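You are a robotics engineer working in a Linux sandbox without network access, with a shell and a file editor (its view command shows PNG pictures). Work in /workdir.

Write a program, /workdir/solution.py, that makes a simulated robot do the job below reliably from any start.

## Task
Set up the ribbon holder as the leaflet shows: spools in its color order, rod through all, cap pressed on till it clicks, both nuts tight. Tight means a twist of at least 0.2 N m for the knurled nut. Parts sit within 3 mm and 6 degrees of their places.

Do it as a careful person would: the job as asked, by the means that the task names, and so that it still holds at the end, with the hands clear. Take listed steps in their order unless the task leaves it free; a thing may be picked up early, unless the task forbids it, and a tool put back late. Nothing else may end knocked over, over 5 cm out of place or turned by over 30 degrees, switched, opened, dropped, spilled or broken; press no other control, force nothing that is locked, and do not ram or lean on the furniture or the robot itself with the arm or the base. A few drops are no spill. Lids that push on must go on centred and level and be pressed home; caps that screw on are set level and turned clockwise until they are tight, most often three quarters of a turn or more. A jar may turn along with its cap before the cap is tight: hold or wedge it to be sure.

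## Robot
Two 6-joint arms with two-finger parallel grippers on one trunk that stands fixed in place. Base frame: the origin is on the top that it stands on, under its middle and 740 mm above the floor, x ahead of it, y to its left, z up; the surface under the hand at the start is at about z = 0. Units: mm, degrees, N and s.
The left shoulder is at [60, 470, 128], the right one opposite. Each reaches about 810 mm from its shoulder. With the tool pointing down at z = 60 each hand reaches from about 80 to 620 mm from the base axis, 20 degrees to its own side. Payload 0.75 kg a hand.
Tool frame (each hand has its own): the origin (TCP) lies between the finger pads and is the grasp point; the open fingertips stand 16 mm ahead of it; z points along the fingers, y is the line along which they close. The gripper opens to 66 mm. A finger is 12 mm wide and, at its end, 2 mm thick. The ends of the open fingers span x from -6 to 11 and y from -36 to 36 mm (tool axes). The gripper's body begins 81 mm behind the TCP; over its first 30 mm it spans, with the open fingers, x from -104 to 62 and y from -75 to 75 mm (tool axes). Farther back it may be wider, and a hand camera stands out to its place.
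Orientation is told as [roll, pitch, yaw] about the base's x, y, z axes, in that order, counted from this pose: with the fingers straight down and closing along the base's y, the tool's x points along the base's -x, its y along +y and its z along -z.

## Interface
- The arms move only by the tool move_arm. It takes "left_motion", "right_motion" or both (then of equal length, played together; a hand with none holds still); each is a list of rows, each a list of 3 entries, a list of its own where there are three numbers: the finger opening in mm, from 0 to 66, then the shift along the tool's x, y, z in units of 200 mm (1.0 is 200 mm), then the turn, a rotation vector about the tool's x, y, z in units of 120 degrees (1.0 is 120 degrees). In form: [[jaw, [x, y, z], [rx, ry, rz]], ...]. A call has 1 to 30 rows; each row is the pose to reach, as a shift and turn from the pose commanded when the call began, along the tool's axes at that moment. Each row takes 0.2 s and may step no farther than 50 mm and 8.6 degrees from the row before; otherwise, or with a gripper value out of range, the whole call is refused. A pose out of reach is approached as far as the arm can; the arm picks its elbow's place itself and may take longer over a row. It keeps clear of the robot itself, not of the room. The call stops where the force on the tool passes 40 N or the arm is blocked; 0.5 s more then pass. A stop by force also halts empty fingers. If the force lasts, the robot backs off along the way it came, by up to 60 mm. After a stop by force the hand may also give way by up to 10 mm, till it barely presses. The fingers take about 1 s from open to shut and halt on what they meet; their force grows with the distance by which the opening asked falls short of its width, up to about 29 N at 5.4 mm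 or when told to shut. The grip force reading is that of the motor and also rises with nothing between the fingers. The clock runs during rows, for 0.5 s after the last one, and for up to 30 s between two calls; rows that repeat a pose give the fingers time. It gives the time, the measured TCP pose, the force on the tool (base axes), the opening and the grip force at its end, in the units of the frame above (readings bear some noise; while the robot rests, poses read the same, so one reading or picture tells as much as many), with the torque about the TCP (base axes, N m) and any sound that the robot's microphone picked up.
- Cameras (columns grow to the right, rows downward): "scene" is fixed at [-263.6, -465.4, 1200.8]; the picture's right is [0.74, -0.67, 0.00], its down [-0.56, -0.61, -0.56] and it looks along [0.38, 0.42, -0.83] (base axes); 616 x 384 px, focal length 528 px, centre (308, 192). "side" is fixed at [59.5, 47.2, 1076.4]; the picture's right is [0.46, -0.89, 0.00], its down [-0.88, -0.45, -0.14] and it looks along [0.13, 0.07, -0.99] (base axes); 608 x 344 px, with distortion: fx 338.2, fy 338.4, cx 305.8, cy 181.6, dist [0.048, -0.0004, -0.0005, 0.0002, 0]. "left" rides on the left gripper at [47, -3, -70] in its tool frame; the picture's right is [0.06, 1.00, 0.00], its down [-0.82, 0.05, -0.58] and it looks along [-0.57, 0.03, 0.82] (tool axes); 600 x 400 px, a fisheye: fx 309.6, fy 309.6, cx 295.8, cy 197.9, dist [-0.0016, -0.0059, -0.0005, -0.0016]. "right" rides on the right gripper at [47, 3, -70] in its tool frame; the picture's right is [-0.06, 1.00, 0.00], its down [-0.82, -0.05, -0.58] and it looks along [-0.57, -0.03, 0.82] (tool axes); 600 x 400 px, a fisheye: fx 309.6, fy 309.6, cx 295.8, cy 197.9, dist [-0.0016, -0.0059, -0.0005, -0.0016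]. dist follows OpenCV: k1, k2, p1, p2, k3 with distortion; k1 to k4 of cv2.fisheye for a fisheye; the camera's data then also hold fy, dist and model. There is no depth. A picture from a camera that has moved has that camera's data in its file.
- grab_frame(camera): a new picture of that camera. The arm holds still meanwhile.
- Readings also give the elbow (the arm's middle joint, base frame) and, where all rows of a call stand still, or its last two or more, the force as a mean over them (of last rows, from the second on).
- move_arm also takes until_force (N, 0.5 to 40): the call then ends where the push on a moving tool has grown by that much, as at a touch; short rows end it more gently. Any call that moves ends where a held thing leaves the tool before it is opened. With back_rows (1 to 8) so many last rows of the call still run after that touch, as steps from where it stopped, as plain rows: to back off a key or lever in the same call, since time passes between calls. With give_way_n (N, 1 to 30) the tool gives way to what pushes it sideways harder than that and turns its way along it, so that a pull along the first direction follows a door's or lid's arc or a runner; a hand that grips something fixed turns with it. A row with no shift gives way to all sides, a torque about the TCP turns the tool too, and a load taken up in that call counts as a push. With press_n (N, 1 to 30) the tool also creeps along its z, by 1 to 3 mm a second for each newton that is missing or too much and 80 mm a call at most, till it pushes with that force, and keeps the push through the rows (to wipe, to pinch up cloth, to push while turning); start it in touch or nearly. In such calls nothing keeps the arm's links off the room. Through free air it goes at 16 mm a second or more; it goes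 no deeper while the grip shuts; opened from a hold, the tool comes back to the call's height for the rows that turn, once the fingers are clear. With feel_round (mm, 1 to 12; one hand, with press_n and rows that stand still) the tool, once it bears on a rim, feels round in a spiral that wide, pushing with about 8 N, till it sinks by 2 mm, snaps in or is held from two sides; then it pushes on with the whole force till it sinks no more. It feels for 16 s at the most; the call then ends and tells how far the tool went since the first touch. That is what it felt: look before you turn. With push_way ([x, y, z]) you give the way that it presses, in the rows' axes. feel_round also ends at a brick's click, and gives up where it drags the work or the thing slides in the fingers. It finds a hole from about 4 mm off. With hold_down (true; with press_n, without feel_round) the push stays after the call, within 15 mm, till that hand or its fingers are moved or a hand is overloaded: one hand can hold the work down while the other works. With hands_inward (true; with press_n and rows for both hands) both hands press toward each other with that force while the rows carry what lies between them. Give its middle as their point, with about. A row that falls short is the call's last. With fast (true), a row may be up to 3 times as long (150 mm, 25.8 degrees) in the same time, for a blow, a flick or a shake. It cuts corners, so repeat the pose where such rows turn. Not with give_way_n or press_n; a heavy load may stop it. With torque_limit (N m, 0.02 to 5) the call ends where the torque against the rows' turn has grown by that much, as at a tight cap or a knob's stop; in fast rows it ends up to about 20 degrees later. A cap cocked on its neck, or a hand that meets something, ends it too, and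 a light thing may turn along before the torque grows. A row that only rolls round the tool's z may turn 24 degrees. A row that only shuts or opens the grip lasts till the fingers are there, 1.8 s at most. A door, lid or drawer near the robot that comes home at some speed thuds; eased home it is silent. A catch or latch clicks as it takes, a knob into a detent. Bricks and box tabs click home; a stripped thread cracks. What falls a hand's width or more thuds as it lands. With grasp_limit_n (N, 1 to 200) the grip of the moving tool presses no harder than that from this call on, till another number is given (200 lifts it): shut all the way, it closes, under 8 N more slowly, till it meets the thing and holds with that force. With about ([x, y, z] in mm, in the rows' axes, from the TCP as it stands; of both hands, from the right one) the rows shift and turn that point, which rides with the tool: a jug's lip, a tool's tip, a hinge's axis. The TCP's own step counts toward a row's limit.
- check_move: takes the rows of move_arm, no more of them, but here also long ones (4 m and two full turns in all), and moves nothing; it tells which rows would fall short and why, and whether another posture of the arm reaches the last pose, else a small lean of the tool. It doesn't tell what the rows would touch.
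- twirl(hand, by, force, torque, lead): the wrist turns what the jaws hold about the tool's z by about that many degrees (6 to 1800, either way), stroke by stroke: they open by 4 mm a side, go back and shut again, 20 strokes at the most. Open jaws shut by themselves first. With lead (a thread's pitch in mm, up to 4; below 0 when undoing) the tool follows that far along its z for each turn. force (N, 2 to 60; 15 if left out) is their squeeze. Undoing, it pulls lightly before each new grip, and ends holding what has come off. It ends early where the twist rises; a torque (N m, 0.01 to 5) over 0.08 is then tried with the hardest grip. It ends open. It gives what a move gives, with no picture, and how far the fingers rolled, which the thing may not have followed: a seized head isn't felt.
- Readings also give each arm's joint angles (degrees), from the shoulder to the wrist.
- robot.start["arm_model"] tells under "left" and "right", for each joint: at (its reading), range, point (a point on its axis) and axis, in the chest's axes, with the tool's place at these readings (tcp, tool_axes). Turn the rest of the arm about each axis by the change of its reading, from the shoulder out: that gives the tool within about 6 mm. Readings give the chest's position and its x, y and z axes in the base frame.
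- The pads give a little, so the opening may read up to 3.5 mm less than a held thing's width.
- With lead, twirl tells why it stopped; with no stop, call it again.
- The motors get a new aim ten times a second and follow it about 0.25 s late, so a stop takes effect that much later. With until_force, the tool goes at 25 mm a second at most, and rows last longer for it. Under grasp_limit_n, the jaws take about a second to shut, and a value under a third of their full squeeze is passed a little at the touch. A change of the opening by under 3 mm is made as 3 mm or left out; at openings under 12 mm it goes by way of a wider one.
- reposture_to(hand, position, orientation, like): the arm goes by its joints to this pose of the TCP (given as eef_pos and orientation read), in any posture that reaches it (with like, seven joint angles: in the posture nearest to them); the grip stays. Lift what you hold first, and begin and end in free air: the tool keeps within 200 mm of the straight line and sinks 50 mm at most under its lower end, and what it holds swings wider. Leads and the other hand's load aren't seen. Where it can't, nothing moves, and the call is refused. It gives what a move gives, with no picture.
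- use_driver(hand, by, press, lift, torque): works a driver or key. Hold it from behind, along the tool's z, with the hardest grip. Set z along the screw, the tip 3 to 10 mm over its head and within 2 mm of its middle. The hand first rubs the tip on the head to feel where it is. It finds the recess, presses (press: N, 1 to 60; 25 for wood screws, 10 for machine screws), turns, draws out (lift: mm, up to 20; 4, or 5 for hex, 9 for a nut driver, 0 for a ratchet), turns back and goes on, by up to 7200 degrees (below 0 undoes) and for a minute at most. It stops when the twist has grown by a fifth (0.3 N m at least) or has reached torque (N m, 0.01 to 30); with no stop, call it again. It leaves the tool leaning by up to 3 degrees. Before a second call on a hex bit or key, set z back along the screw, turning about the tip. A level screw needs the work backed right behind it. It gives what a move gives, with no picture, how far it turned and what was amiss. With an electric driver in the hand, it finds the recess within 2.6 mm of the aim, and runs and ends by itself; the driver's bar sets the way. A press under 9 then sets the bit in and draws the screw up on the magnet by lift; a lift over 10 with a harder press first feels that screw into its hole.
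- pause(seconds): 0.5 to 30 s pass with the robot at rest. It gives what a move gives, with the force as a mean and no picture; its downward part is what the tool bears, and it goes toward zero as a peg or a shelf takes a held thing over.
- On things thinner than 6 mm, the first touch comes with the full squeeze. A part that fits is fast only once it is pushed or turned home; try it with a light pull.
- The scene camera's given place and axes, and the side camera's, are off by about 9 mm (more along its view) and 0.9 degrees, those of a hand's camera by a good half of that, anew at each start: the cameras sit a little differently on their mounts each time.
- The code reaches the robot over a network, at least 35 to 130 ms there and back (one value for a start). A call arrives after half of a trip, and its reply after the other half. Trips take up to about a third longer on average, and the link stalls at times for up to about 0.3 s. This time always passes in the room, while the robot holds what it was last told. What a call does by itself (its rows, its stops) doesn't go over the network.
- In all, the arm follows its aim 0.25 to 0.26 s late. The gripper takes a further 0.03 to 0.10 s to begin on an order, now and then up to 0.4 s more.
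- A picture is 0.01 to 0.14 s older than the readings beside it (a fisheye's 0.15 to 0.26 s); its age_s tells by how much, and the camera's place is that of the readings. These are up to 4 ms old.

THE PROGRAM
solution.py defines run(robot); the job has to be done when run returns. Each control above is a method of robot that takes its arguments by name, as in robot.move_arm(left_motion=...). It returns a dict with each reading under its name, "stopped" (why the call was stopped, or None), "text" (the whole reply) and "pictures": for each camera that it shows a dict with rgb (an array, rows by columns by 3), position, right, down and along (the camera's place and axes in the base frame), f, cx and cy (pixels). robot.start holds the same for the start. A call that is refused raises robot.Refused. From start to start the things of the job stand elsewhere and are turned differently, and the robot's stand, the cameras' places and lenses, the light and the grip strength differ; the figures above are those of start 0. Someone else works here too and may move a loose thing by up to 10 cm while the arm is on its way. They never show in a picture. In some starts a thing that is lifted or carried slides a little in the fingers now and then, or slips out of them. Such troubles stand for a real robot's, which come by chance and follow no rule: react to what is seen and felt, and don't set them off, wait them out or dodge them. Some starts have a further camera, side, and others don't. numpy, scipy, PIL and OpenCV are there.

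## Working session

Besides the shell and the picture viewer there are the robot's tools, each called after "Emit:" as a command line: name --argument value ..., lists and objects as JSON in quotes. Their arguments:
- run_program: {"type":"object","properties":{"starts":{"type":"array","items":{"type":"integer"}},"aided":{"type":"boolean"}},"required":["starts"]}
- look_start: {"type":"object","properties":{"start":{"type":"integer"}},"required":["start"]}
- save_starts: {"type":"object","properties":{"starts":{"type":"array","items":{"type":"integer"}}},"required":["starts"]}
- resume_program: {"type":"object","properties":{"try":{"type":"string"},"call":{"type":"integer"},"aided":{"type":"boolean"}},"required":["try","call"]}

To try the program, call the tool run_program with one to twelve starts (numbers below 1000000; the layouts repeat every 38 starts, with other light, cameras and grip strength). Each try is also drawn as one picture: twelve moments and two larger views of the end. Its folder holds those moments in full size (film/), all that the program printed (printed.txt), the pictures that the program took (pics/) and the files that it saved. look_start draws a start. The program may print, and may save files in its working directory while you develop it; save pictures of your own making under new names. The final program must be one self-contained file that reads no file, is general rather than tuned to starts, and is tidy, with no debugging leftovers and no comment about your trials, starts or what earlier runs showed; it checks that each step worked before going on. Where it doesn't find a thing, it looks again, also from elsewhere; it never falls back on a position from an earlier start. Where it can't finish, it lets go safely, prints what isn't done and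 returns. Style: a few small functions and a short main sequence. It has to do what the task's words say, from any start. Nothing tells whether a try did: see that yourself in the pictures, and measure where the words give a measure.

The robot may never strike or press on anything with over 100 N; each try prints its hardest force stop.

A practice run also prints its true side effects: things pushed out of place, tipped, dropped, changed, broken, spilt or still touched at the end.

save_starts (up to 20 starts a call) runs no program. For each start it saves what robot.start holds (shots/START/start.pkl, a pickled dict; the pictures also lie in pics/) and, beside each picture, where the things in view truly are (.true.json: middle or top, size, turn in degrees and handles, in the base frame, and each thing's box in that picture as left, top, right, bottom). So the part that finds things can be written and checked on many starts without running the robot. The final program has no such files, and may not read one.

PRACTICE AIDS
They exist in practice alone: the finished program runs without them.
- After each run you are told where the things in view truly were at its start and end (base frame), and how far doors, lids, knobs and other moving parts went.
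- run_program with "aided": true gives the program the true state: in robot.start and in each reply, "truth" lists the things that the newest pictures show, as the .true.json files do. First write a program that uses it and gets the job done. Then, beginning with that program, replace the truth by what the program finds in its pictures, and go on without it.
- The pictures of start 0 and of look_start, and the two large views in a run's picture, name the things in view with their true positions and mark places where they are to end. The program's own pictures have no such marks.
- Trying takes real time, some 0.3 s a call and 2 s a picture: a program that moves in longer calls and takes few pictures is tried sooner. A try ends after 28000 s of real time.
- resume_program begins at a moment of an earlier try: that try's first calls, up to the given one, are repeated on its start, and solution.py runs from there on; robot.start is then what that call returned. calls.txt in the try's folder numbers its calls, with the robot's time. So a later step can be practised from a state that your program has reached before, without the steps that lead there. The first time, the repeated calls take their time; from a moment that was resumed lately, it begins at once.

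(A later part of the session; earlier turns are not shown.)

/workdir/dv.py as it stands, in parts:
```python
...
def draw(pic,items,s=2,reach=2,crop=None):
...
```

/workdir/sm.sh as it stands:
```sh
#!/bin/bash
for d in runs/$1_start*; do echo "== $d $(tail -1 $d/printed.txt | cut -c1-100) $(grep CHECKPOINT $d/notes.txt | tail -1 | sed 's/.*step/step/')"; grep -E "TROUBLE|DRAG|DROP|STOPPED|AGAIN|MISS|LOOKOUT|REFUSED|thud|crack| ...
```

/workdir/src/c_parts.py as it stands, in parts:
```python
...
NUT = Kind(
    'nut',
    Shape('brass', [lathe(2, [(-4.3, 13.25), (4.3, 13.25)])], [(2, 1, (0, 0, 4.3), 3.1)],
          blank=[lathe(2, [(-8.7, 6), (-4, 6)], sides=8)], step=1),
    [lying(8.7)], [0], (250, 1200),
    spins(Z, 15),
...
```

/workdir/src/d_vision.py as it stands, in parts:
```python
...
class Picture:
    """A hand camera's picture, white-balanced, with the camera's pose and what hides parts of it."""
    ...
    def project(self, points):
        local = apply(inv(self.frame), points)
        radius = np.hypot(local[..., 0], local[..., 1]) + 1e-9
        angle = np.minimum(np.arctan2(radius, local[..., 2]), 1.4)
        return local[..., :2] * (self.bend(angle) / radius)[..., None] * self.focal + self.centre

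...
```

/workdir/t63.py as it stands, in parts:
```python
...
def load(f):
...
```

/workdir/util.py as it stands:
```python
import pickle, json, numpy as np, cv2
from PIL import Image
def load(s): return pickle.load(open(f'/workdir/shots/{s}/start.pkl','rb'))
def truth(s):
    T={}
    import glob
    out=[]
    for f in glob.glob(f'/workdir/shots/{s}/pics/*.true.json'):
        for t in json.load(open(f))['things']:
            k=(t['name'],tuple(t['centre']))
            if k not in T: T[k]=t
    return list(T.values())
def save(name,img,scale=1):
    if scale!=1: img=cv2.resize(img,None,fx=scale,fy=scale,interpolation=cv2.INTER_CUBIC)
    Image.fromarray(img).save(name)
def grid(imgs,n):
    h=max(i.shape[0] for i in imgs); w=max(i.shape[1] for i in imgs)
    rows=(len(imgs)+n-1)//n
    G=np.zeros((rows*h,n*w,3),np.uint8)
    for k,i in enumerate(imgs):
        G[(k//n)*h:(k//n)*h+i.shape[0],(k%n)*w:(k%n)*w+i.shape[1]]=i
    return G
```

Emit:
run_program --starts '[25,26,28,31,32,33,34,35,36,37]'

```text
start 25: the program ran to its end; ended at 1771 s after 1239 calls; force stops 0; side effects: none; picture: runs/041_start25/film.png
truly, at the start (base frame, mm): spool divider middle [179.0, 322.0, 27.0], turned -92.0 degrees; spool divider middle [178.0, 288.0, 27.0], turned -92.0 degrees; spool divider middle [177.0, 254.0, 27.0], turned -92.0 degrees; spool divider middle [175.0, 221.0, 27.0], turned -92.0 degrees; small ribbon spool middle [270.0, -275.0, 33.0], turned 149.0 degrees; small ribbon spool middle [356.0, -135.0, 33.0], turned 149.0 degrees; small ribbon spool middle [241.0, -322.0, 33.0], turned 149.0 degrees; small ribbon spool middle [327.0, -181.0, 33.0], turned 149.0 degrees; small ribbon spool middle [298.0, -228.0, 33.0],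 turned 149.0 degrees; spool rod middle [433.0, -181.0, 22.0], turned 177.0 degrees; guide bar middle [437.0, 81.0, 6.0], turned 102.0 degrees; rod cap middle [269.0, 273.0, 11.0], turned -170.0 degrees; knurled nut middle [555.0, 404.0, 7.0], turned -95.0 degrees; knurled nut middle [171.0, 134.0, 7.0], turned -1.0 degrees; spool cradle middle [297.0, -228.0, 7.0], turned -121.0 degrees; rod rest middle [434.0, -183.0, 12.0], turned -93.0 degrees
truly, at the end (base frame, mm): spool divider middle [348.0, 167.0, 34.0], turned -90.0 degrees; spool divider middle [348.0, 129.0, 34.0], turned -90.0 degrees; spool divider middle [348.0, 91.0, 34.0], turned -90.0 degrees; spool divider middle [349.0, 53.0, 34.0], turned -90.0 degrees; small ribbon spool middle [350.0, 186.0, 40.0], turned 180.0 degrees; small ribbon spool middle [350.0, 147.0, 40.0], turned 180.0 degrees; small ribbon spool middle [347.0, 110.0, 40.0], turned -180.0 degrees; small ribbon spool middle [348.0, 71.0, 40.0], turned 0.0 degrees; small ribbon spool middle [349.0, 34.0, 40.0], turned -180.0 degrees; spool rod middle [348.0, 106.0, 39.0], turned -180.0 degrees; guide bar middle [271.0, 109.0, 26.0], turned 90.0 degrees; rod cap middle [348.0, 224.0, 39.0], turned 42.0 degrees; knurled nut middle [270.0, 28.0, 38.0], turned 140.0 degrees; knurled nut middle [271.0, 196.0, 46.0], turned -2.0 degrees; globe middle [268.0, -490.0, 45.0], turned -90.0 degrees; spool cradle middle [298.0, -228.0, 7.0], turned -122.0 degrees
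FAILED Trouble('no nut is to be seen')

start 26: the program ran to its end; ended at 1642 s after 1076 calls; force stops 0; side effects: none; picture: runs/041_start26/film.png
truly, at the start (base frame, mm): spool divider middle [221.0, 319.0, 27.0], turned -96.0 degrees; spool divider middle [218.0, 285.0, 27.0], turned -96.0 degrees; spool divider middle [214.0, 252.0, 27.0], turned -96.0 degrees; spool divider middle [211.0, 218.0, 27.0], turned -96.0 degrees; small ribbon spool middle [126.0, -178.0, 33.0], turned 158.0 degrees; small ribbon spool middle [187.0, -25.0, 33.0], turned 158.0 degrees; small ribbon spool middle [106.0, -229.0, 33.0], turned 158.0 degrees; small ribbon spool middle [167.0, -76.0, 33.0], turned 158.0 degrees; small ribbon spool middle [147.0, -127.0, 33.0], turned 158.0 degrees; spool rod middle [383.0, -234.0, 22.0], turned 166.0 degrees; guide bar middle [507.0, 385.0, 6.0], turned -46.0 degrees; rod cap middle [313.0, 235.0, 11.0], turned -144.0 degrees; knurled nut middle [435.0, 183.0, 7.0], turned 161.0 degrees; knurled nut middle [476.0, 266.0, 7.0], turned 139.0 degrees; divider block middle [216.0, 268.0, 8.0], turned -96.0 degrees; spool cradle middle [145.0, -127.0, 7.0], turned -112.0 degrees
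truly, at the end (base frame, mm): spool divider middle [348.0, 167.0, 34.0], turned -90.0 degrees; spool divider middle [348.0, 129.0, 34.0], turned -90.0 degrees; spool divider middle [347.0, 91.0, 34.0], turned -90.0 degrees; spool divider middle [348.0, 53.0, 34.0], turned -90.0 degrees; small ribbon spool middle [349.0, 186.0, 40.0], turned -180.0 degrees; small ribbon spool middle [350.0, 148.0, 40.0], turned -180.0 degrees; small ribbon spool middle [350.0, 109.0, 40.0], turned 180.0 degrees; small ribbon spool middle [350.0, 72.0, 40.0], turned 180.0 degrees; small ribbon spool middle [350.0, 34.0, 40.0], turned -180.0 degrees; spool rod middle [349.0, 106.0, 39.0], turned 180.0 degrees; guide bar middle [270.0, 110.0, 25.0], turned -90.0 degrees; rod cap middle [349.0, 224.0, 39.0], turned 2.0 degrees; knurled nut middle [270.0, 28.0, 37.0], turned 142.0 degrees; knurled nut middle [270.0, 192.0, 37.0], turned 31.0 degrees; rod rest middle [383.0, -236.0, 12.0], turned -105.0 degrees; globe middle [268.0, -490.0, 45.0], turned -90.0 degrees
DONE

start 28: the program ran to its end; ended at 425 s after 274 calls; force stops 0; side effects: rd red is still touched; picture: runs/041_start28/film.png
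truly, at the start (base frame, mm): spool divider middle [258.0, 413.0, 27.0], turned -64.0 degrees; spool divider middle [273.0, 383.0, 27.0], turned -64.0 degrees; spool divider middle [288.0, 352.0, 27.0], turned -64.0 degrees; spool divider middle [303.0, 322.0, 27.0], turned -64.0 degrees; small ribbon spool middle [176.0, -135.0, 33.0], turned 176.0 degrees; small ribbon spool middle [187.0, 29.0, 33.0], turned 176.0 degrees; small ribbon spool middle [172.0, -190.0, 33.0], turned 176.0 degrees; small ribbon spool middle [183.0, -26.0, 33.0], turned 176.0 degrees; small ribbon spool middle [179.0, -80.0, 33.0], turned 176.0 degrees; spool rod middle [467.0, -225.0, 22.0], turned -179.0 degrees; guide bar middle [433.0, 46.0, 6.0], turned 111.0 degrees; rod cap middle [373.0, 304.0, 11.0], turned -147.0 degrees; knurled nut middle [556.0, 353.0, 7.0], turned 117.0 degrees; knurled nut middle [88.0, 157.0, 7.0], turned 35.0 degrees; divider block middle [281.0, 367.0, 8.0], turned -64.0 degrees; spool cradle middle [178.0, -80.0, 7.0], turned -94.0 degrees
truly, at the end (base frame, mm): spool divider middle [348.0, 167.0, 34.0], turned -90.0 degrees; spool divider middle [348.0, 129.0, 34.0], turned -90.0 degrees; spool divider middle [348.0, 91.0, 34.0], turned -90.0 degrees; spool divider middle [349.0, 53.0, 34.0], turned -90.0 degrees; small ribbon spool middle [292.0, -62.0, 56.0], turned 179.0 degrees; small ribbon spool middle [187.0, 29.0, 33.0], turned 176.0 degrees; small ribbon spool middle [172.0, -190.0, 33.0], turned 176.0 degrees; small ribbon spool middle [183.0, -26.0, 33.0], turned 176.0 degrees; small ribbon spool middle [179.0, -80.0, 33.0], turned 176.0 degrees; spool rod middle [467.0, -225.0, 22.0], turned -179.0 degrees; guide bar middle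 [433.0, 46.0, 6.0], turned 111.0 degrees; rod cap middle [373.0, 304.0, 11.0], turned -147.0 degrees; knurled nut middle [88.0, 157.0, 7.0], turned 35.0 degrees; spool cradle middle [178.0, -80.0, 7.0], turned -94.0 degrees; rod rest middle [468.0, -227.0, 12.0], turned -89.0 degrees; globe middle [268.0, -490.0, 45.0], turned -90.0 degrees
FAILED Trouble('the left arm does not reach [ -55. -174.  102.]')

start 31: the program ran to its end; ended at 1535 s after 1004 calls; force stops 0; side effects: none; picture: runs/041_start31/film.png
truly, at the start (base frame, mm): spool divider middle [269.0, 414.0, 27.0], turned -72.0 degrees; spool divider middle [280.0, 381.0, 27.0], turned -72.0 degrees; spool divider middle [290.0, 349.0, 27.0], turned -72.0 degrees; spool divider middle [301.0, 317.0, 27.0], turned -72.0 degrees; small ribbon spool middle [306.0, -219.0, 33.0], turned -166.0 degrees; small ribbon spool middle [267.0, -59.0, 33.0], turned -166.0 degrees; small ribbon spool middle [320.0, -272.0, 33.0], turned -166.0 degrees; small ribbon spool middle [280.0, -112.0, 33.0], turned -166.0 degrees; small ribbon spool middle [293.0, -165.0, 33.0], turned -166.0 degrees; spool rod middle [389.0, -222.0, 22.0], turned 180.0 degrees; guide bar middle [435.0, 25.0, 6.0], turned 105.0 degrees; rod cap middle [369.0, 273.0, 11.0], turned 153.0 degrees; knurled nut middle [141.0, 220.0, 7.0], turned 172.0 degrees; knurled nut middle [383.0, 433.0, 7.0], turned 59.0 degrees; spool cradle middle [292.0, -166.0, 7.0], turned -76.0 degrees; divider block middle [285.0, 365.0, 8.0], turned -72.0 degrees
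truly, at the end (base frame, mm): spool divider middle [348.0, 167.0, 34.0], turned -90.0 degrees; spool divider middle [349.0, 129.0, 34.0], turned -90.0 degrees; spool divider middle [348.0, 91.0, 34.0], turned -90.0 degrees; spool divider middle [348.0, 53.0, 34.0], turned -90.0 degrees; small ribbon spool middle [347.0, 185.0, 40.0], turned 180.0 degrees; small ribbon spool middle [350.0, 148.0, 40.0], turned 180.0 degrees; small ribbon spool middle [349.0, 110.0, 40.0], turned 180.0 degrees; small ribbon spool middle [348.0, 71.0, 40.0], turned 180.0 degrees; small ribbon spool middle [349.0, 33.0, 40.0], turned 180.0 degrees; spool rod middle [348.0, 106.0, 39.0], turned 180.0 degrees; guide bar middle [271.0, 110.0, 25.0], turned -90.0 degrees; rod cap middle [348.0, 224.0, 39.0], turned 3.0 degrees; knurled nut middle [270.0, 192.0, 37.0], turned 95.0 degrees; knurled nut middle [270.0, 28.0, 37.0], turned -70.0 degrees; divider block middle [284.0, 366.0, 8.0], turned -73.0 degrees; spool cradle middle [292.0, -166.0, 7.0], turned -76.0 degrees
DONE

start 32: the program ran to its end; ended at 1455 s after 936 calls; force stops 0; side effects: none; picture: runs/041_start32/film.png
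truly, at the start (base frame, mm): spool divider middle [184.0, 254.0, 27.0], turned -85.0 degrees; spool divider middle [187.0, 220.0, 27.0], turned -85.0 degrees; spool divider middle [190.0, 186.0, 27.0], turned -85.0 degrees; spool divider middle [193.0, 152.0, 27.0], turned -85.0 degrees; small ribbon spool middle [267.0, -268.0, 33.0], turned -176.0 degrees; small ribbon spool middle [257.0, -103.0, 33.0], turned -176.0 degrees; small ribbon spool middle [271.0, -323.0, 33.0], turned -176.0 degrees; small ribbon spool middle [260.0, -158.0, 33.0], turned -176.0 degrees; small ribbon spool middle [264.0, -213.0, 33.0], turned -176.0 degrees; spool rod middle [402.0, -210.0, 22.0], turned 167.0 degrees; guide bar middle [435.0, 41.0, 6.0], turned -87.0 degrees; rod cap middle [339.0, 311.0, 11.0], turned 179.0 degrees; knurled nut middle [487.0, 407.0, 7.0], turned 60.0 degrees; knurled nut middle [264.0, 309.0, 7.0], turned -66.0 degrees; divider block middle [189.0, 203.0, 8.0], turned -85.0 degrees; spool cradle middle [262.0, -213.0, 7.0], turned -86.0 degrees
truly, at the end (base frame, mm): spool divider middle [348.0, 167.0, 34.0], turned -90.0 degrees; spool divider middle [348.0, 129.0, 34.0], turned -90.0 degrees; spool divider middle [349.0, 91.0, 34.0], turned -90.0 degrees; spool divider middle [348.0, 53.0, 34.0], turned -90.0 degrees; small ribbon spool middle [349.0, 185.0, 40.0], turned 180.0 degrees; small ribbon spool middle [348.0, 148.0, 40.0], turned 180.0 degrees; small ribbon spool middle [349.0, 109.0, 40.0], turned -180.0 degrees; small ribbon spool middle [350.0, 72.0, 40.0], turned 180.0 degrees; small ribbon spool middle [350.0, 34.0, 40.0], turned -180.0 degrees; spool rod middle [348.0, 106.0, 39.0], turned 180.0 degrees; guide bar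 middle [271.0, 110.0, 25.0], turned 90.0 degrees; rod cap middle [349.0, 224.0, 39.0], turned 155.0 degrees; knurled nut middle [270.0, 28.0, 37.0], turned -25.0 degrees; knurled nut middle [270.0, 192.0, 37.0], turned -161.0 degrees; spool cradle middle [264.0, -213.0, 7.0], turned -86.0 degrees; globe middle [268.0, -490.0, 45.0], turned -90.0 degrees
DONE

start 33: the program ran to its end; ended at 1762 s after 1146 calls; force stops 0; side effects: none; picture: runs/041_start33/film.png
truly, at the start (base frame, mm): spool divider middle [132.0, 283.0, 27.0], turned -77.0 degrees; spool divider middle [139.0, 250.0, 27.0], turned -77.0 degrees; spool divider middle [147.0, 217.0, 27.0], turned -77.0 degrees; spool divider middle [154.0, 184.0, 27.0], turned -77.0 degrees; small ribbon spool middle [287.0, -252.0, 33.0], turned 167.0 degrees; small ribbon spool middle [323.0, -91.0, 33.0], turned 167.0 degrees; small ribbon spool middle [275.0, -305.0, 33.0], turned 167.0 degrees; small ribbon spool middle [311.0, -144.0, 33.0], turned 167.0 degrees; small ribbon spool middle [299.0, -198.0, 33.0], turned 167.0 degrees; spool rod middle [413.0, -135.0, 22.0], turned -179.0 degrees; guide bar middle [437.0, 156.0, 6.0], turned -88.0 degrees; rod cap middle [368.0, 249.0, 11.0], turned 163.0 degrees; knurled nut middle [496.0, 269.0, 7.0], turned -163.0 degrees; knurled nut middle [449.0, 342.0, 7.0], turned -43.0 degrees; spool cradle middle [298.0, -198.0, 7.0], turned -103.0 degrees; rod rest middle [413.0, -137.0, 12.0], turned -89.0 degrees
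truly, at the end (base frame, mm): spool divider middle [349.0, 167.0, 34.0], turned -90.0 degrees; spool divider middle [348.0, 129.0, 34.0], turned -90.0 degrees; spool divider middle [348.0, 91.0, 34.0], turned -90.0 degrees; spool divider middle [348.0, 53.0, 34.0], turned -90.0 degrees; small ribbon spool middle [349.0, 186.0, 40.0], turned -180.0 degrees; small ribbon spool middle [346.0, 147.0, 40.0], turned -180.0 degrees; small ribbon spool middle [349.0, 110.0, 40.0], turned -180.0 degrees; small ribbon spool middle [349.0, 72.0, 40.0], turned 180.0 degrees; small ribbon spool middle [348.0, 34.0, 40.0], turned 180.0 degrees; spool rod middle [348.0, 106.0, 39.0], turned 180.0 degrees; guide bar middle [271.0, 109.0, 25.0], turned -90.0 degrees; knurled nut middle [270.0, 28.0, 37.0], turned 103.0 degrees; knurled nut middle [270.0, 192.0, 37.0], turned -116.0 degrees; spool cradle middle [299.0, -198.0, 7.0], turned -103.0 degrees; globe middle [268.0, -490.0, 45.0], turned -90.0 degrees; rod rest middle [411.0, -137.0, 12.0], turned -89.0 degrees
DONE

start 34: the program ran to its end; ended at 1520 s after 987 calls; force stops 0; side effects: none; picture: runs/041_start34/film.png
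truly, at the start (base frame, mm): spool divider middle [209.0, 337.0, 27.0], turned -118.0 degrees; spool divider middle [194.0, 307.0, 27.0], turned -118.0 degrees; spool divider middle [178.0, 277.0, 27.0], turned -118.0 degrees; spool divider middle [162.0, 247.0, 27.0], turned -118.0 degrees; small ribbon spool middle [172.0, -206.0, 33.0], turned 178.0 degrees; small ribbon spool middle [177.0, -41.0, 33.0], turned 178.0 degrees; small ribbon spool middle [170.0, -261.0, 33.0], turned 178.0 degrees; small ribbon spool middle [175.0, -96.0, 33.0], turned 178.0 degrees; small ribbon spool middle [173.0, -151.0, 33.0], turned 178.0 degrees; spool rod middle [431.0, -84.0, 22.0], turned -178.0 degrees; guide bar middle [318.0, -224.0, 6.0], turned 84.0 degrees; rod cap middle [302.0, 268.0, 11.0], turned -179.0 degrees; knurled nut middle [398.0, 246.0, 7.0], turned 38.0 degrees; knurled nut middle [319.0, 327.0, 7.0], turned 12.0 degrees; rod rest middle [432.0, -86.0, 12.0], turned -88.0 degrees; spool cradle middle [172.0, -151.0, 7.0], turned -92.0 degrees
truly, at the end (base frame, mm): spool divider middle [347.0, 167.0, 34.0], turned -90.0 degrees; spool divider middle [349.0, 129.0, 34.0], turned -90.0 degrees; spool divider middle [348.0, 91.0, 34.0], turned -90.0 degrees; spool divider middle [348.0, 53.0, 34.0], turned -90.0 degrees; small ribbon spool middle [349.0, 186.0, 40.0], turned -180.0 degrees; small ribbon spool middle [349.0, 147.0, 40.0], turned 180.0 degrees; small ribbon spool middle [348.0, 110.0, 40.0], turned 180.0 degrees; small ribbon spool middle [346.0, 73.0, 40.0], turned 0.0 degrees; small ribbon spool middle [348.0, 35.0, 40.0], turned 180.0 degrees; spool rod middle [347.0, 106.0, 39.0], turned -180.0 degrees; guide bar middle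 [269.0, 110.0, 25.0], turned -90.0 degrees; rod cap middle [347.0, 224.0, 39.0], turned 3.0 degrees; knurled nut middle [270.0, 28.0, 37.0], turned 22.0 degrees; knurled nut middle [270.0, 192.0, 37.0], turned -56.0 degrees; globe middle [268.0, -490.0, 45.0], turned -90.0 degrees; divider block middle [185.0, 296.0, 8.0], turned -120.0 degrees
DONE

start 35: the program ran to its end; ended at 1454 s after 951 calls; force stops 0; side effects: none; picture: runs/041_start35/film.png
truly, at the start (base frame, mm): spool divider middle [148.0, 290.0, 27.0], turned -98.0 degrees; spool divider middle [144.0, 257.0, 27.0], turned -98.0 degrees; spool divider middle [139.0, 223.0, 27.0], turned -98.0 degrees; spool divider middle [135.0, 189.0, 27.0], turned -98.0 degrees; small ribbon spool middle [272.0, -297.0, 33.0], turned -177.0 degrees; small ribbon spool middle [264.0, -132.0, 33.0], turned -177.0 degrees; small ribbon spool middle [274.0, -352.0, 33.0], turned -177.0 degrees; small ribbon spool middle [266.0, -187.0, 33.0], turned -177.0 degrees; small ribbon spool middle [269.0, -242.0, 33.0], turned -177.0 degrees; spool rod middle [419.0, -213.0, 22.0], turned 155.0 degrees; guide bar middle [310.0, -34.0, 6.0], turned -7.0 degrees; rod cap middle [229.0, 263.0, 11.0], turned -163.0 degrees; knurled nut middle [425.0, 73.0, 7.0], turned 118.0 degrees; knurled nut middle [427.0, 355.0, 7.0], turned 169.0 degrees; rod rest middle [419.0, -215.0, 12.0], turned -115.0 degrees; spool cradle middle [268.0, -242.0, 7.0], turned -87.0 degrees
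truly, at the end (base frame, mm): spool divider middle [348.0, 167.0, 34.0], turned -90.0 degrees; spool divider middle [348.0, 129.0, 34.0], turned -90.0 degrees; spool divider middle [348.0, 91.0, 34.0], turned -90.0 degrees; spool divider middle [348.0, 53.0, 34.0], turned -90.0 degrees; small ribbon spool middle [350.0, 185.0, 40.0], turned -180.0 degrees; small ribbon spool middle [350.0, 148.0, 40.0], turned -180.0 degrees; small ribbon spool middle [350.0, 110.0, 40.0], turned 180.0 degrees; small ribbon spool middle [350.0, 72.0, 40.0], turned 180.0 degrees; small ribbon spool middle [350.0, 34.0, 40.0], turned 180.0 degrees; spool rod middle [348.0, 106.0, 39.0], turned -180.0 degrees; guide bar middle [270.0, 110.0, 25.0], turned 90.0 degrees; rod cap middle [348.0, 224.0, 39.0], turned 177.0 degrees; knurled nut middle [270.0, 28.0, 37.0], turned 77.0 degrees; knurled nut middle [270.0, 192.0, 37.0], turned 77.0 degrees; spool cradle middle [268.0, -242.0, 7.0], turned -87.0 degrees; globe middle [268.0, -490.0, 45.0], turned -90.0 degrees
DONE

start 36: the program ran to its end; ended at 1364 s after 884 calls; force stops 0; side effects: none; picture: runs/041_start36/film.png
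truly, at the start (base frame, mm): spool divider middle [217.0, 289.0, 27.0], turned -121.0 degrees; spool divider middle [200.0, 260.0, 27.0], turned -121.0 degrees; spool divider middle [182.0, 231.0, 27.0], turned -121.0 degrees; spool divider middle [165.0, 201.0, 27.0], turned -121.0 degrees; small ribbon spool middle [154.0, -182.0, 33.0], turned 178.0 degrees; small ribbon spool middle [160.0, -17.0, 33.0], turned 178.0 degrees; small ribbon spool middle [151.0, -237.0, 33.0], turned 178.0 degrees; small ribbon spool middle [158.0, -72.0, 33.0], turned 178.0 degrees; small ribbon spool middle [156.0, -127.0, 33.0], turned 178.0 degrees; spool rod middle [350.0, -211.0, 22.0], turned 162.0 degrees; guide bar middle [457.0, 1.0, 6.0], turned -83.0 degrees; rod cap middle [388.0, 345.0, 11.0], turned -135.0 degrees; knurled nut middle [369.0, 431.0, 7.0], turned 66.0 degrees; knurled nut middle [217.0, 101.0, 7.0], turned -90.0 degrees; spool cradle middle [155.0, -127.0, 7.0], turned -92.0 degrees; divider block middle [191.0, 245.0, 8.0], turned -121.0 degrees
truly, at the end (base frame, mm): spool divider middle [348.0, 167.0, 34.0], turned -90.0 degrees; spool divider middle [348.0, 129.0, 34.0], turned -90.0 degrees; spool divider middle [347.0, 91.0, 34.0], turned -90.0 degrees; spool divider middle [349.0, 53.0, 34.0], turned -90.0 degrees; small ribbon spool middle [348.0, 186.0, 40.0], turned 180.0 degrees; small ribbon spool middle [349.0, 148.0, 40.0], turned 180.0 degrees; small ribbon spool middle [350.0, 109.0, 40.0], turned -180.0 degrees; small ribbon spool middle [348.0, 72.0, 40.0], turned -180.0 degrees; small ribbon spool middle [347.0, 35.0, 40.0], turned -180.0 degrees; spool rod middle [348.0, 105.0, 39.0], turned -180.0 degrees; guide bar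 middle [271.0, 110.0, 25.0], turned -90.0 degrees; rod cap middle [348.0, 224.0, 39.0], turned 1.0 degrees; knurled nut middle [270.0, 192.0, 37.0], turned -24.0 degrees; knurled nut middle [270.0, 28.0, 37.0], turned 172.0 degrees; globe middle [268.0, -490.0, 45.0], turned -90.0 degrees; rod rest middle [349.0, -213.0, 12.0], turned -107.0 degrees
DONE

start 37: the program ran to its end; ended at 1357 s after 901 calls; force stops 0; side effects: none; picture: runs/041_start37/film.png
truly, at the start (base frame, mm): spool divider middle [208.0, 398.0, 27.0], turned -57.0 degrees; spool divider middle [227.0, 369.0, 27.0], turned -57.0 degrees; spool divider middle [246.0, 341.0, 27.0], turned -57.0 degrees; spool divider middle [264.0, 312.0, 27.0], turned -57.0 degrees; small ribbon spool middle [125.0, -250.0, 33.0], turned 147.0 degrees; small ribbon spool middle [214.0, -111.0, 33.0], turned 147.0 degrees; small ribbon spool middle [96.0, -296.0, 33.0], turned 147.0 degrees; small ribbon spool middle [185.0, -157.0, 33.0], turned 147.0 degrees; small ribbon spool middle [155.0, -203.0, 33.0], turned 147.0 degrees; spool rod middle [348.0, -163.0, 22.0], turned -154.0 degrees; guide bar middle [423.0, 82.0, 6.0], turned -88.0 degrees; rod cap middle [318.0, 243.0, 11.0], turned 174.0 degrees; knurled nut middle [420.0, 371.0, 7.0], turned -134.0 degrees; knurled nut middle [363.0, 421.0, 7.0], turned -92.0 degrees; globe collar middle [418.0, -495.0, 8.0], turned -90.0 degrees; globe middle [268.0, -490.0, 45.0], turned -90.0 degrees
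truly, at the end (base frame, mm): spool divider middle [348.0, 167.0, 34.0], turned -90.0 degrees; spool divider middle [348.0, 129.0, 34.0], turned -90.0 degrees; spool divider middle [348.0, 91.0, 34.0], turned -90.0 degrees; spool divider middle [349.0, 53.0, 34.0], turned -90.0 degrees; small ribbon spool middle [349.0, 186.0, 40.0], turned 180.0 degrees; small ribbon spool middle [348.0, 148.0, 40.0], turned -180.0 degrees; small ribbon spool middle [349.0, 110.0, 40.0], turned 180.0 degrees; small ribbon spool middle [349.0, 73.0, 40.0], turned 180.0 degrees; small ribbon spool middle [349.0, 34.0, 40.0], turned -180.0 degrees; spool rod middle [347.0, 106.0, 39.0], turned 180.0 degrees; guide bar middle [271.0, 110.0, 25.0], turned -90.0 degrees; rod cap middle [347.0, 224.0, 39.0], turned 3.0 degrees; knurled nut middle [270.0, 28.0, 37.0], turned 100.0 degrees; knurled nut middle [270.0, 192.0, 37.0], turned -159.0 degrees; divider block middle [245.0, 341.0, 8.0], turned -58.0 degrees; globe middle [268.0, -490.0, 45.0], turned -90.0 degrees
DONE
```

```bash
cd /workdir && ./sm.sh 04[01] 150 16 | grep -v laid
```

```text
== runs/040_start23 DONE step': 14} real 1377 clock 1455.8
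== runs/041_start25 FAILED Trouble('no nut is to be seen') step': 13} real 1485 clock 1279.0
 382 AGAIN
 844 TROUBLE the nut is not in its seat
 909 TROUBLE no nut is to be seen
 975 TROUBLE no nut is to be seen
1041 TROUBLE no nut is to be seen
1107 TROUBLE no nut is to be seen
1173 TROUBLE no nut is to be seen
1239 TROUBLE no nut is to be seen
== runs/041_start26 DONE step': 14} real 1917 clock 1600.6
 382 AGAIN
 503 DRAG cap left [-26.1 127.2  37.8  19.2 179.    0. ] [10. 30.  0.]
 517 TROUBLE the cap is not where it was
 585 DRAG cap left [ -28.2  129.4   37.4  112.8 -140.3   -0. ] [10. 30.  0.]
 599 TROUBLE the cap is not where it was
== runs/041_start28 FAILED Trouble('the left arm does not reach [ -55. -174.  102.]') step': 4} real 445 clock 356.5
 274 TROUBLE there is no way for the left arm to [  0.  75. 108.]
 274 TROUBLE the left arm does not reach [ -55. -174.  102.]
 274 TROUBLE the left arm does not reach [ -55. -174.  102.]
 274 TROUBLE the left arm does not reach [ -55. -174.  102.]
 274 TROUBLE the left arm does not reach [ -55. -174.  102.]
 274 TROUBLE the left arm does not reach [ -55. -174.  102.]
 274 TROUBLE the left arm does not reach [ -55. -174.  102.]
== runs/041_start31 DONE step': 14} real 1784 clock 1492.8
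 278 AGAIN
== runs/041_start32 DONE step': 14} real 1681 clock 1412.2
 373 AGAIN
 437 AGAIN
== runs/041_start33 DONE step': 14} real 2038 clock 1720.2
 453 AGAIN
 463 AGAIN
 581 TROUBLE the cap is not where it was
 705 STOPPED left stopped in row 7 (left hand): the held thing left the tool; the commanded pose is now the measured one
 705 DROP guide bar 0.0 16.9 [  37.5   11.6  119.9 -125.6 -128.6   -0.1]
 705 TROUBLE the guide bar slipped out of the fingers
 777 DRAG guide bar left [114.4  36.6  25.4  54.7 156.4   7.2] [-30.   0.   0.]
== runs/041_start34 DONE step': 14} real 1699 clock 1477.0
 436 AGAIN
 578 TROUBLE the nut is not where it was
== runs/041_start35 DONE step': 14} real 1661 clock 1412.5
== runs/041_start36 DONE step': 14} real 1621 clock 1321.5
 404 AGAIN
== runs/041_start37 DONE step': 14} real 1566 clock 1315.0
 289 AGAIN
```

```bash
cd /workdir && awk '$1>=820 && $1<=912' runs/041_start25/notes.txt | grep -v "turn " | cut -c1-170; echo; awk '$1>=255' runs/041_start28/notes.txt | cut -c1-170 | head -30; ls runs/041_start25/k08* runs/041_start25/k09*jpg | head -30
```

```text
 824 CHECKPOINT {'order': ['red', 'orange', 'yellow', 'green', 'blue'], 'step': 13} real 1485 clock 1279.0
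 825 approach nut left cost 5 [-176.8   22.2   18.3  112.2  140.7    0. ]
 829   seen 0.58 [-0.1  0.1 -0.1] [0.  0.  4.2]
 830   run up 1 [-0.9 -0.8 -0.5]
 832   closed 25.3 [-0.1 -0.7  1.1 -0.1 -0.4 -0.1] [-1.1  1.7  0.8] 33.0
 832   aside [0. 0. 0.]
 837   holder 0.86 145 [ 0.1  0.2  0.4 -0.1 -0.   0. ]
 837   sight 0.52 36 [-0.6 -0.1  3.2  0.1 -3.6 -0. ] 
 838   run up 1 [ 0.5 -0.  -0.1]
 839   going -1.5 [ 0.4 -0.3 -1.3  0.1 -0.1 -0.2] [-0.1 -1.   8.6]
 844   holder 0.89 297 [ 0.2  0.1  0.7  0.  -0.  -0. ]
 844   check nut 0.91 71 [0.8 4.6 3.3] [-0.9 -0.  -0.3]
 844 TROUBLE the nut is not in its seat
 850   holder 0.86 271 [ 0.3  0.2  0.6 -0.   0.  -0. ]
 850   check nut 0.91 69 [0.8 4.6 4. ] [-1.7  0.3 -0.8]
 909 find nut []
 909 TROUBLE no nut is to be seen

 258   holder 0.92 169 [ 0.2  0.4  0.4  0.2  0.1 -0.2]
 258   sight 0.87 233 [ 0.1 -0.2 -0.5  0.   0.   0.3] 
 260   laid [ 0.3  0.7  1.1 -0.2 -0.1  0.2] [-0.1  0.1 11.9]
 266 approach red spool left cost 20 [ -57.4 -173.6   35.8  126.9  127.4   -0.1]
 270   seen 0.59 [ 1.5 -0.3 -0.8] [ 0.3 -0.  -0.1]
 271   run up 1 [1.1 0.4 2.1]
 273   closed 54.3 [-0.5 -0.7 -0.4 -0.1 -0.2  0.3] [  4.5 -12.    1.9] 32.6
 273   aside [0. 0. 0.]
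 274 TROUBLE there is no way for the left arm to [  0.  75. 108.]
 274 TROUBLE the left arm does not reach [ -55. -174.  102.]
 274 TROUBLE the left arm does not reach [ -55. -174.  102.]
 274 TROUBLE the left arm does not reach [ -55. -174.  102.]
 274 TROUBLE the left arm does not reach [ -55. -174.  102.]
 274 TROUBLE the left arm does not reach [ -55. -174.  102.]
 274 TROUBLE the left arm does not reach [ -55. -174.  102.]
 274 Traceback (most recent call last):
  File "solution.py", line 1907, in run
    install(cell,*step); checkpoint(cell,order=order,step=i+1)
    ~~~~~~~^^^^^^^^^^^^
  File "solution.py", line 1815, in install
    raise problem
  File "solution.py", line 1810, in install
    secure(cell, thing, shift and recover(cell, thing, seat, shift) or put_in(cell, kind, seat, action))
                                  ~~~~~~~^^^^^^^^^^^^^^^^^^^^^^^^^^
  File "solution.py", line 1796, in recover
    free_hands(cell)
    ~~~~~~~~~~^^^^^^
  File "solution.py", line 1745, in free_hands
    arm.move(raised(arm.tool, min(arm.tool[2, 3] + 40, 110)), speed=10)
    ~~~~~~~~^^^^^^^^^^^^^^^^^^^^^^^^^^^^^^^^^^^^^^^^^^^^^^^^^^^^^^^^^^^
runs/041_start25/k0829_seen.jpg
runs/041_start25/k0829_seen.pkl
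runs/041_start25/k0837_sight.jpg
runs/041_start25/k0837_sight.pkl
runs/041_start25/k0844_check.jpg
runs/041_start25/k0844_check.pkl
runs/041_start25/k0850_check.jpg
runs/041_start25/k0850_check.pkl
runs/041_start25/k0909_survey85.jpg
runs/041_start25/k0909_survey86.jpg
runs/041_start25/k0909_survey87.jpg
runs/041_start25/k0909_survey88.jpg
runs/041_start25/k0909_survey89.jpg
runs/041_start25/k0909_survey90.jpg
runs/041_start25/k0909_survey91.jpg
runs/041_start25/k0909_survey92.jpg
runs/041_start25/k0909_survey93.jpg
runs/041_start25/k0909_survey94.jpg
runs/041_start25/k0909_survey95.jpg
runs/041_start25/k0909_survey96.jpg
runs/041_start25/k0909_survey97.jpg
runs/041_start25/k0909_survey98.jpg
runs/041_start25/k0916_check.jpg
runs/041_start25/k0975_survey100.jpg
runs/041_start25/k0975_survey101.jpg
runs/041_start25/k0975_survey102.jpg
runs/041_start25/k0975_survey103.jpg
runs/041_start25/k0975_survey104.jpg
runs/041_start25/k0975_survey105.jpg
runs/041_start25/k0975_survey106.jpg
```

```bash
cd /workdir && cat show.py | head -20; python show.py 2 0.6 '041_start25/k08[234]*jpg'; sed -n '/^ 23[0-9]/,/^ 258/p' runs/041_start28/notes.txt | cut -c1-170 | tail -22
```

```text
import sys,glob
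from util import *
from PIL import Image
fs=[]
for a in sys.argv[3:]: fs+=sorted(glob.glob('/workdir/runs/'+a))
ims=[np.array(Image.open(f).convert('RGB')) for f in fs]
for im,f in zip(ims,fs): cv2.putText(im,f[14:],(10,30),0,1,(255,255,0),2)
save('/workdir/v/a.png',grid(ims,int(sys.argv[1])),float(sys.argv[2]))
 231   holder 0.88 275 [-0.1  0.5  0.4 -0.1 -0.  -0.1]
 231   holder 0.76 92 [-0.   0.1  0.1  0.  -0.  -0. ]
 231   slides 0.87 151 0.88 163
 231   sight 0.87 151 [-0.5 -0.1 -0.4 -0.9  0.3  0.3] watched
 232   run up 1 [ 0.8 -0.1  0.4]
 233   going 8 [ 0.5 -0.3  7.4  0.1  0.1  0.1] [ 0.4 -1.2  3.7]
 234   going -1 [ 0.4 -0.4  1.2 -0.1  0.   0.1] [ 1.  -1.9 13.3]
 238   holder 0.89 221 [-0.   1.   0.5 -0.2 -0.1  0.1]
 238   holder 0.4 61 [ 0.   0.2  0.   0.  -0.  -0. ]
 238   slides 0.93 83 0.96 97
 238   sight 0.93 83 [ 0.2  0.2  0.   0.6 -0.2 -0.3] watched
 238   down [ 0.1  0.2  1.1 -0.6 -0.1  0.2] [-1.2 -2.3 13.1]
 243   holder 0.89 400 [-0.1  0.4  0.4 -0.1  0.  -0. ]
 243   check divider 0.97 59 [0.6 0.1 0.3] [-0.5  0.6 -0.1]
 243 CHECKPOINT {'order': ['red', 'orange', 'yellow', 'green', 'blue'], 'step': 4} real 445 clock 356.5
 246 approach red spool right cost 2 [-172.6 -243.3   38.8 -122.7  131.7   -0. ]
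 250   seen 0.45 [ 0.  -0.1  1.9] [-0.  0. -0.]
 251   run up 1 [0.1 1.  0.4]
 253   closed 54.6 [-0.3  0.1 -0.5 -0.1 -0.2  0. ] [-0.2  0.7  0.1] 32.8
 253   aside [0. 0. 0.]
 258   holder 0.92 169 [ 0.2  0.4  0.4  0.2  0.1 -0.2]
```

View /workdir/v/a.png

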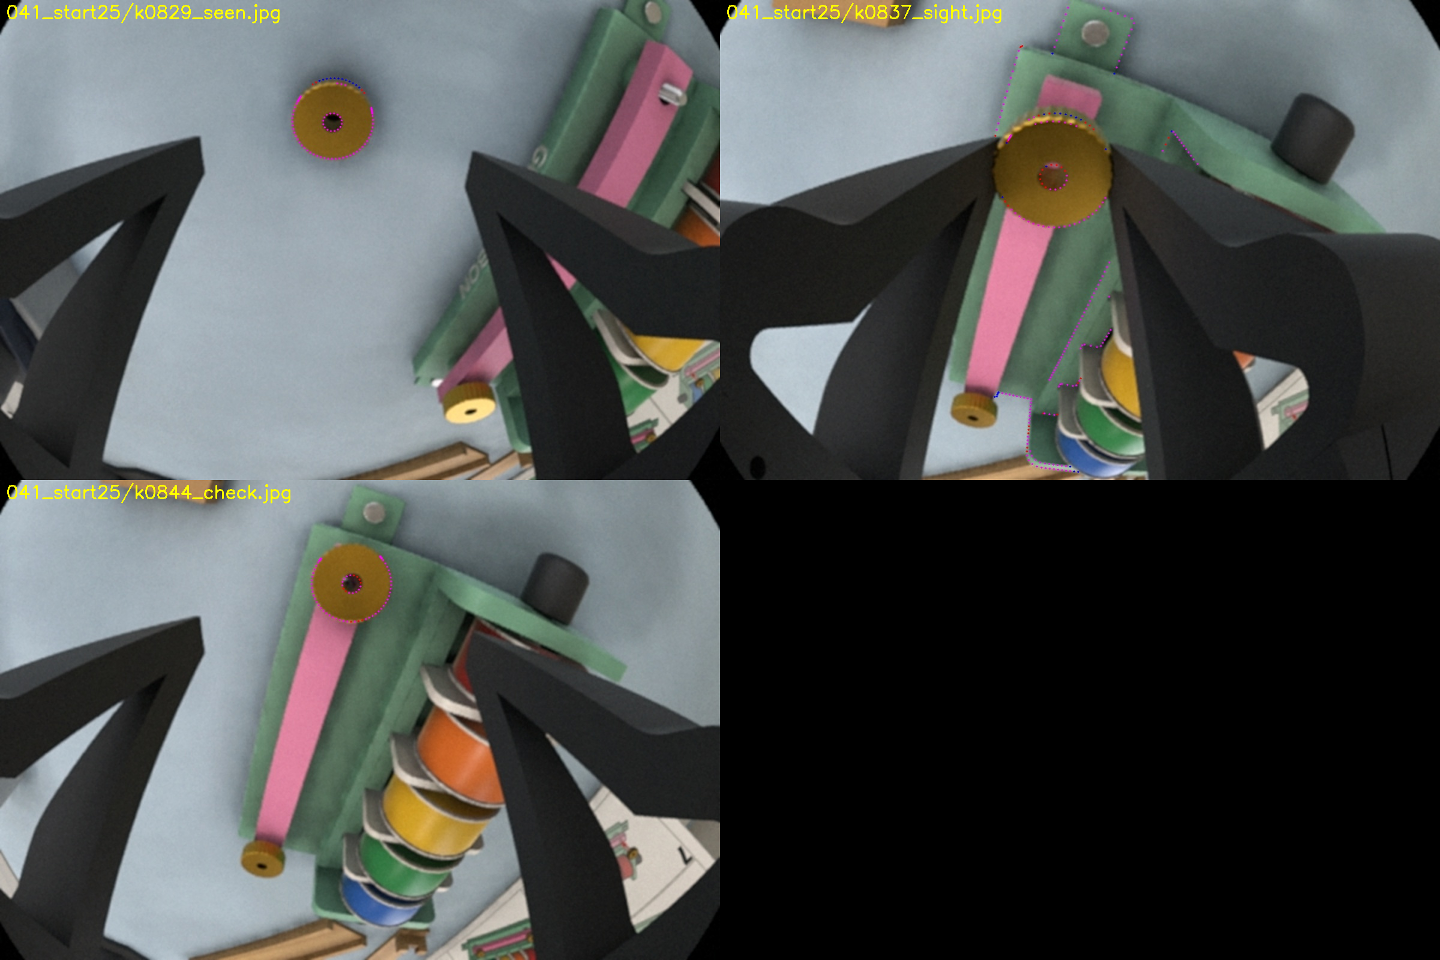

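```bash
cd /workdir && cat dv.py | head -40; cat t47.py | head -30; grep -h -A0 "sight" /dev/null; for d in runs/04[01]_start*; do awk '/approach/{on=($0~/approach nut/)} on&&/ sight /{print FILENAME, $0}' $d/notes.txt | cut -c6-100; done
```

```text
import sys,glob
from util import *
def loadsrc(names):
    g=globals()
    for n in names: exec(compile(open(glob.glob(f'/workdir/src/{n}_*.py')[0]).read(),n,'exec'),g)
loadsrc(sorted(f[13] for f in glob.glob('/workdir/src/*.py')))
def camT(p):
    T=np.eye(4); T[:3,:3]=Rotation.from_matrix(np.array([p['right'],p['down'],p['along']]).T).as_matrix(); T[:3,3]=p['position']; return T
def readT(r,h):
    T=np.eye(4); T[:3,:3]=Rotation.from_euler('xyz',r[h+'_orientation'],degrees=True).as_matrix(); T=T@DOWN; T[:3,3]=r[h+'_eef_pos']; return T
def draw(pic,items,s=2,reach=2,crop=None):
    im=cv2.resize(np.clip(pic.rgb*170,0,255).astype(np.uint8),None,fx=s,fy=s,interpolation=cv2.INTER_CUBIC)
    for sh,T in items:
        P,f,n,w=match_edges(pic,sh,T,reach)
        px=pic.project(apply(T,P)) if len(P) else []
        for a,b,ww in zip(px,f,w):
            ok=ww>.3 and np.linalg.norm(a-b)<1
            cv2.circle(im,tuple(np.round(((a+.5)*s-.5)*16).astype(int)),14,(255,0,255) if ok else (255,0,0) if ww>.3 else (0,0,255),-1,cv2.LINE_AA,4)
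    if crop: im=im[int(crop[1]*s):int(crop[3]*s),int(crop[0]*s):int(crop[2]*s)]
    return im
from scipy.spatial import cKDTree
def shots(run):
    L=pickle.load(open(f'/workdir/runs/{run}/log.pkl','rb')); out=[]; last=L[0][2]; tag=None
    for name,kw,r in L[1:]:
        if name=='grab_frame':
            c=kw['camera']
            out.append(dict(cam=c,data=r['pictures'][c],reply=last,tag=kw['tag']))
        elif 'clock' in r: last=r
    return L[0][2],out
def gains_of(p):
    im=p['rgb'][10:140,60:540].reshape(-1,3).astype(float)+1
    hsv=cv2.cvtColor(np.float32(im[None]),cv2.COLOR_RGB2HSV)[0]
    ok=(hsv[:,1]<.35)&(hsv[:,2]>70)&(im[:,2]>.9*im[:,1])
    return TABLE_RGB/np.median(im[ok],0)
def fitdims(build,D,items,free,iters=6,reach=3,prior={},sig=(5,5,5,3,3,3),verbose=True):
    """items: list of [pictures,T]"""
    D=dict(D)
    for it in range(iters):
        S=build(D); disp=[]
        for k in free:
from dv import *
def loadck(f):
    D=pickle.load(open(f,'rb')); K={k.name:k for k in PARTS}
    cell=Cell.__new__(Cell); cell.views=[]; cell.drawn=True; cell.leaflet=D['leaflet']
    cell.fixed=[(HOLDER,ORIGIN),(LEAFLET,cell.leaflet)]+[(K[n].rests[0][1],f) for n,f in D['sup']]
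    def th(name,frame,sup):
        t=Thing(K[name],frame); t.support=None if sup is None else next((b for b in cell.fixed if b[1] is sup),None); return t
    cell.loose=[th(*t) for t in D['loose']]; cell.seated=[th(*t) for t in D['seated']]
    arms=[]
    for d in D['arms']:
        a=Arm.__new__(Arm); a.__dict__.update(d); a.accepts=lambda r:True; arms.append(a)
    cell.arms=cell.left,cell.right=tuple(arms); cell.left.other,cell.right.other=cell.right,cell.left
    return cell
def elbow(arm,angles):
    frame=arm.base@arm.chest
    for axis,point,change in list(zip(arm.axes,arm.points,angles-arm.rest))[:2]:
        turn=pose(turn=axis*change); turn[:3,3]=point-turn[:3,:3]@point; frame=frame@turn
    return apply(frame,arm.points[2])
if __name__=='__main__':
  cell=loadck('runs/030_start4/ck0113.pkl'); L=cell.left
  print(L.shoulder,L.points)
  for x,y,z,yaw in ((170,400,240,110),(195,360,240,110),(163,394,240,90),(215,310,240,110),(130,190,240,0),(235,410,240,0),(210,450,240,0),(145,317,47,-60),(145,317,92,-60),(145,317,120,-60),(145,317,160,-60),(60,295,47,-90),(60,295,120,-90),(60,295,210,-90),(85,280,92,-90),(35,241,17,-90),(35,241,120,-90)):
    T=hand_pose(apply(L.base,(x,y,z)),yaw); a=L.posture(T,0); print(x,y,z,round(np.hypot(x-60,y-470)),a,None if a is None else (elbow(L,a),elbow(L,a)-L.shoulder))
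040_start23/notes.txt  561   sight 0.68 54 [ 0.5  0.2 -0.7  0.1 -0.3 -0.1] 
040_start23/notes.txt  820   sight 0.72 57 [ 0.4  0.2 -0.9 -0.2 -0.1  0. ] 
041_start25/notes.txt  630   sight 0.64 47 [-1.1 -0.1  0.5  0.2  2.4  0. ] 
041_start25/notes.txt  837   sight 0.52 36 [-0.6 -0.1  3.2  0.1 -3.6 -0. ] 
041_start26/notes.txt  746   sight 0.65 51 [ 0.3  0.2 -1.  -0.2 -0.1 -0.1] 
041_start26/notes.txt  751   sight 0.68 53 [ 0.   0.  -0.1 -0.1  0.3 -0.1] 
041_start26/notes.txt  906   sight 0.78 61 [ 0.4  0.2 -0.6 -0.1  0.4 -0.1] 
041_start31/notes.txt  620   sight 0.66 55 [-1.1  0.1  0.7  0.1  2.2 -0.1] 
041_start31/notes.txt  810   sight 0.6 49 [-1.4  0.1  0.5  0.   1.6 -0. ] 
041_start32/notes.txt  637   sight 0.68 52 [ 0.6  0.2 -0.6 -0.  -0.1  0.1] 
041_start32/notes.txt  792   sight 0.64 52 [-1.3  0.3  0.7 -0.   1.8  0.1] 
041_start33/notes.txt  831   sight 0.71 55 [-0.4  0.4 -0.   0.1  0.1 -0.1] 
041_start33/notes.txt  982   sight 0.59 48 [-0.7  0.4  0.5 -0.1  2.6  0. ] 
041_start34/notes.txt  661   sight 0.67 55 [-0.5  0.4 -0.4 -0.1  1.9  0.2] 
041_start34/notes.txt  816   sight 0.63 50 [-1.   0.4  0.4 -0.2  2.2  0.2] 
041_start35/notes.txt  596   sight 0.68 52 [-1.3  0.1  1.   0.   2.3 -0. ] 
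041_start35/notes.txt  783   sight 0.65 53 [-1.6  0.1  0.8  0.1  2.  -0. ] 
041_start36/notes.txt  598   sight 0.69 54 [ 1.   0.5 -0.9 -0.2  0.   0.2] 
041_start36/notes.txt  715   sight 0.65 51 [-0.6  0.6  0.5 -0.2  2.7  0.1] 
041_start37/notes.txt  585   sight 0.68 54 [-0.   0.3 -0.8 -0.3  3.5 -0. ] 
041_start37/notes.txt  737   sight 0.77 59 [ 0.2  0.3 -0.9 -0.1  0.8 -0.1] 
```

```bash
cd /workdir && sed -n '/def kept/,/^def [a-j]/p' dv.py | head -20; cat > t77.py <<'E'
from dv import *
ims=[]
for f in ['041_start25/k0837_sight','041_start25/k0630_sight','041_start35/k0783_sight','041_start36/k0598_sight']:
    D=pickle.load(open('runs/'+f+'.pkl','rb'))
    pic=Picture(D['data'],D['frame'],D['gain']); 
    c=pic.project(D['frames'][0][:3,3]).round().astype(int)
    crop=(c[0]-70,c[1]-70,c[0]+70,c[1]+70)
    ims.append(draw(pic,[],5,crop=crop))
    ims.append(draw(pic,[(NUT.shape,D['frames'][0])],5,crop=crop))
save('v/a.png',grid(ims,4),0.6)
E
python t77.py
```

```text
def kept(f):
    D=pickle.load(open(f,'rb')); p=Picture(D['data'],D['frame'],np.ones(3)); p.rgb=np.float32(D['rgb'] if 'rgb' in D else D['data']['rgb']*D['gain']); p.hsv=cv2.cvtColor(cv2.GaussianBlur(p.rgb,(0,0),.8),cv2.COLOR_RGB2HSV); p.clear=np.float32(D['clear'] if 'rgb' in D else np.unpackbits(D['clear']).reshape(400,600)); return p,D['frames']
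np.set_printoptions(suppress=True,linewidth=200,precision=2)

def keep(*a,**k): pass
```

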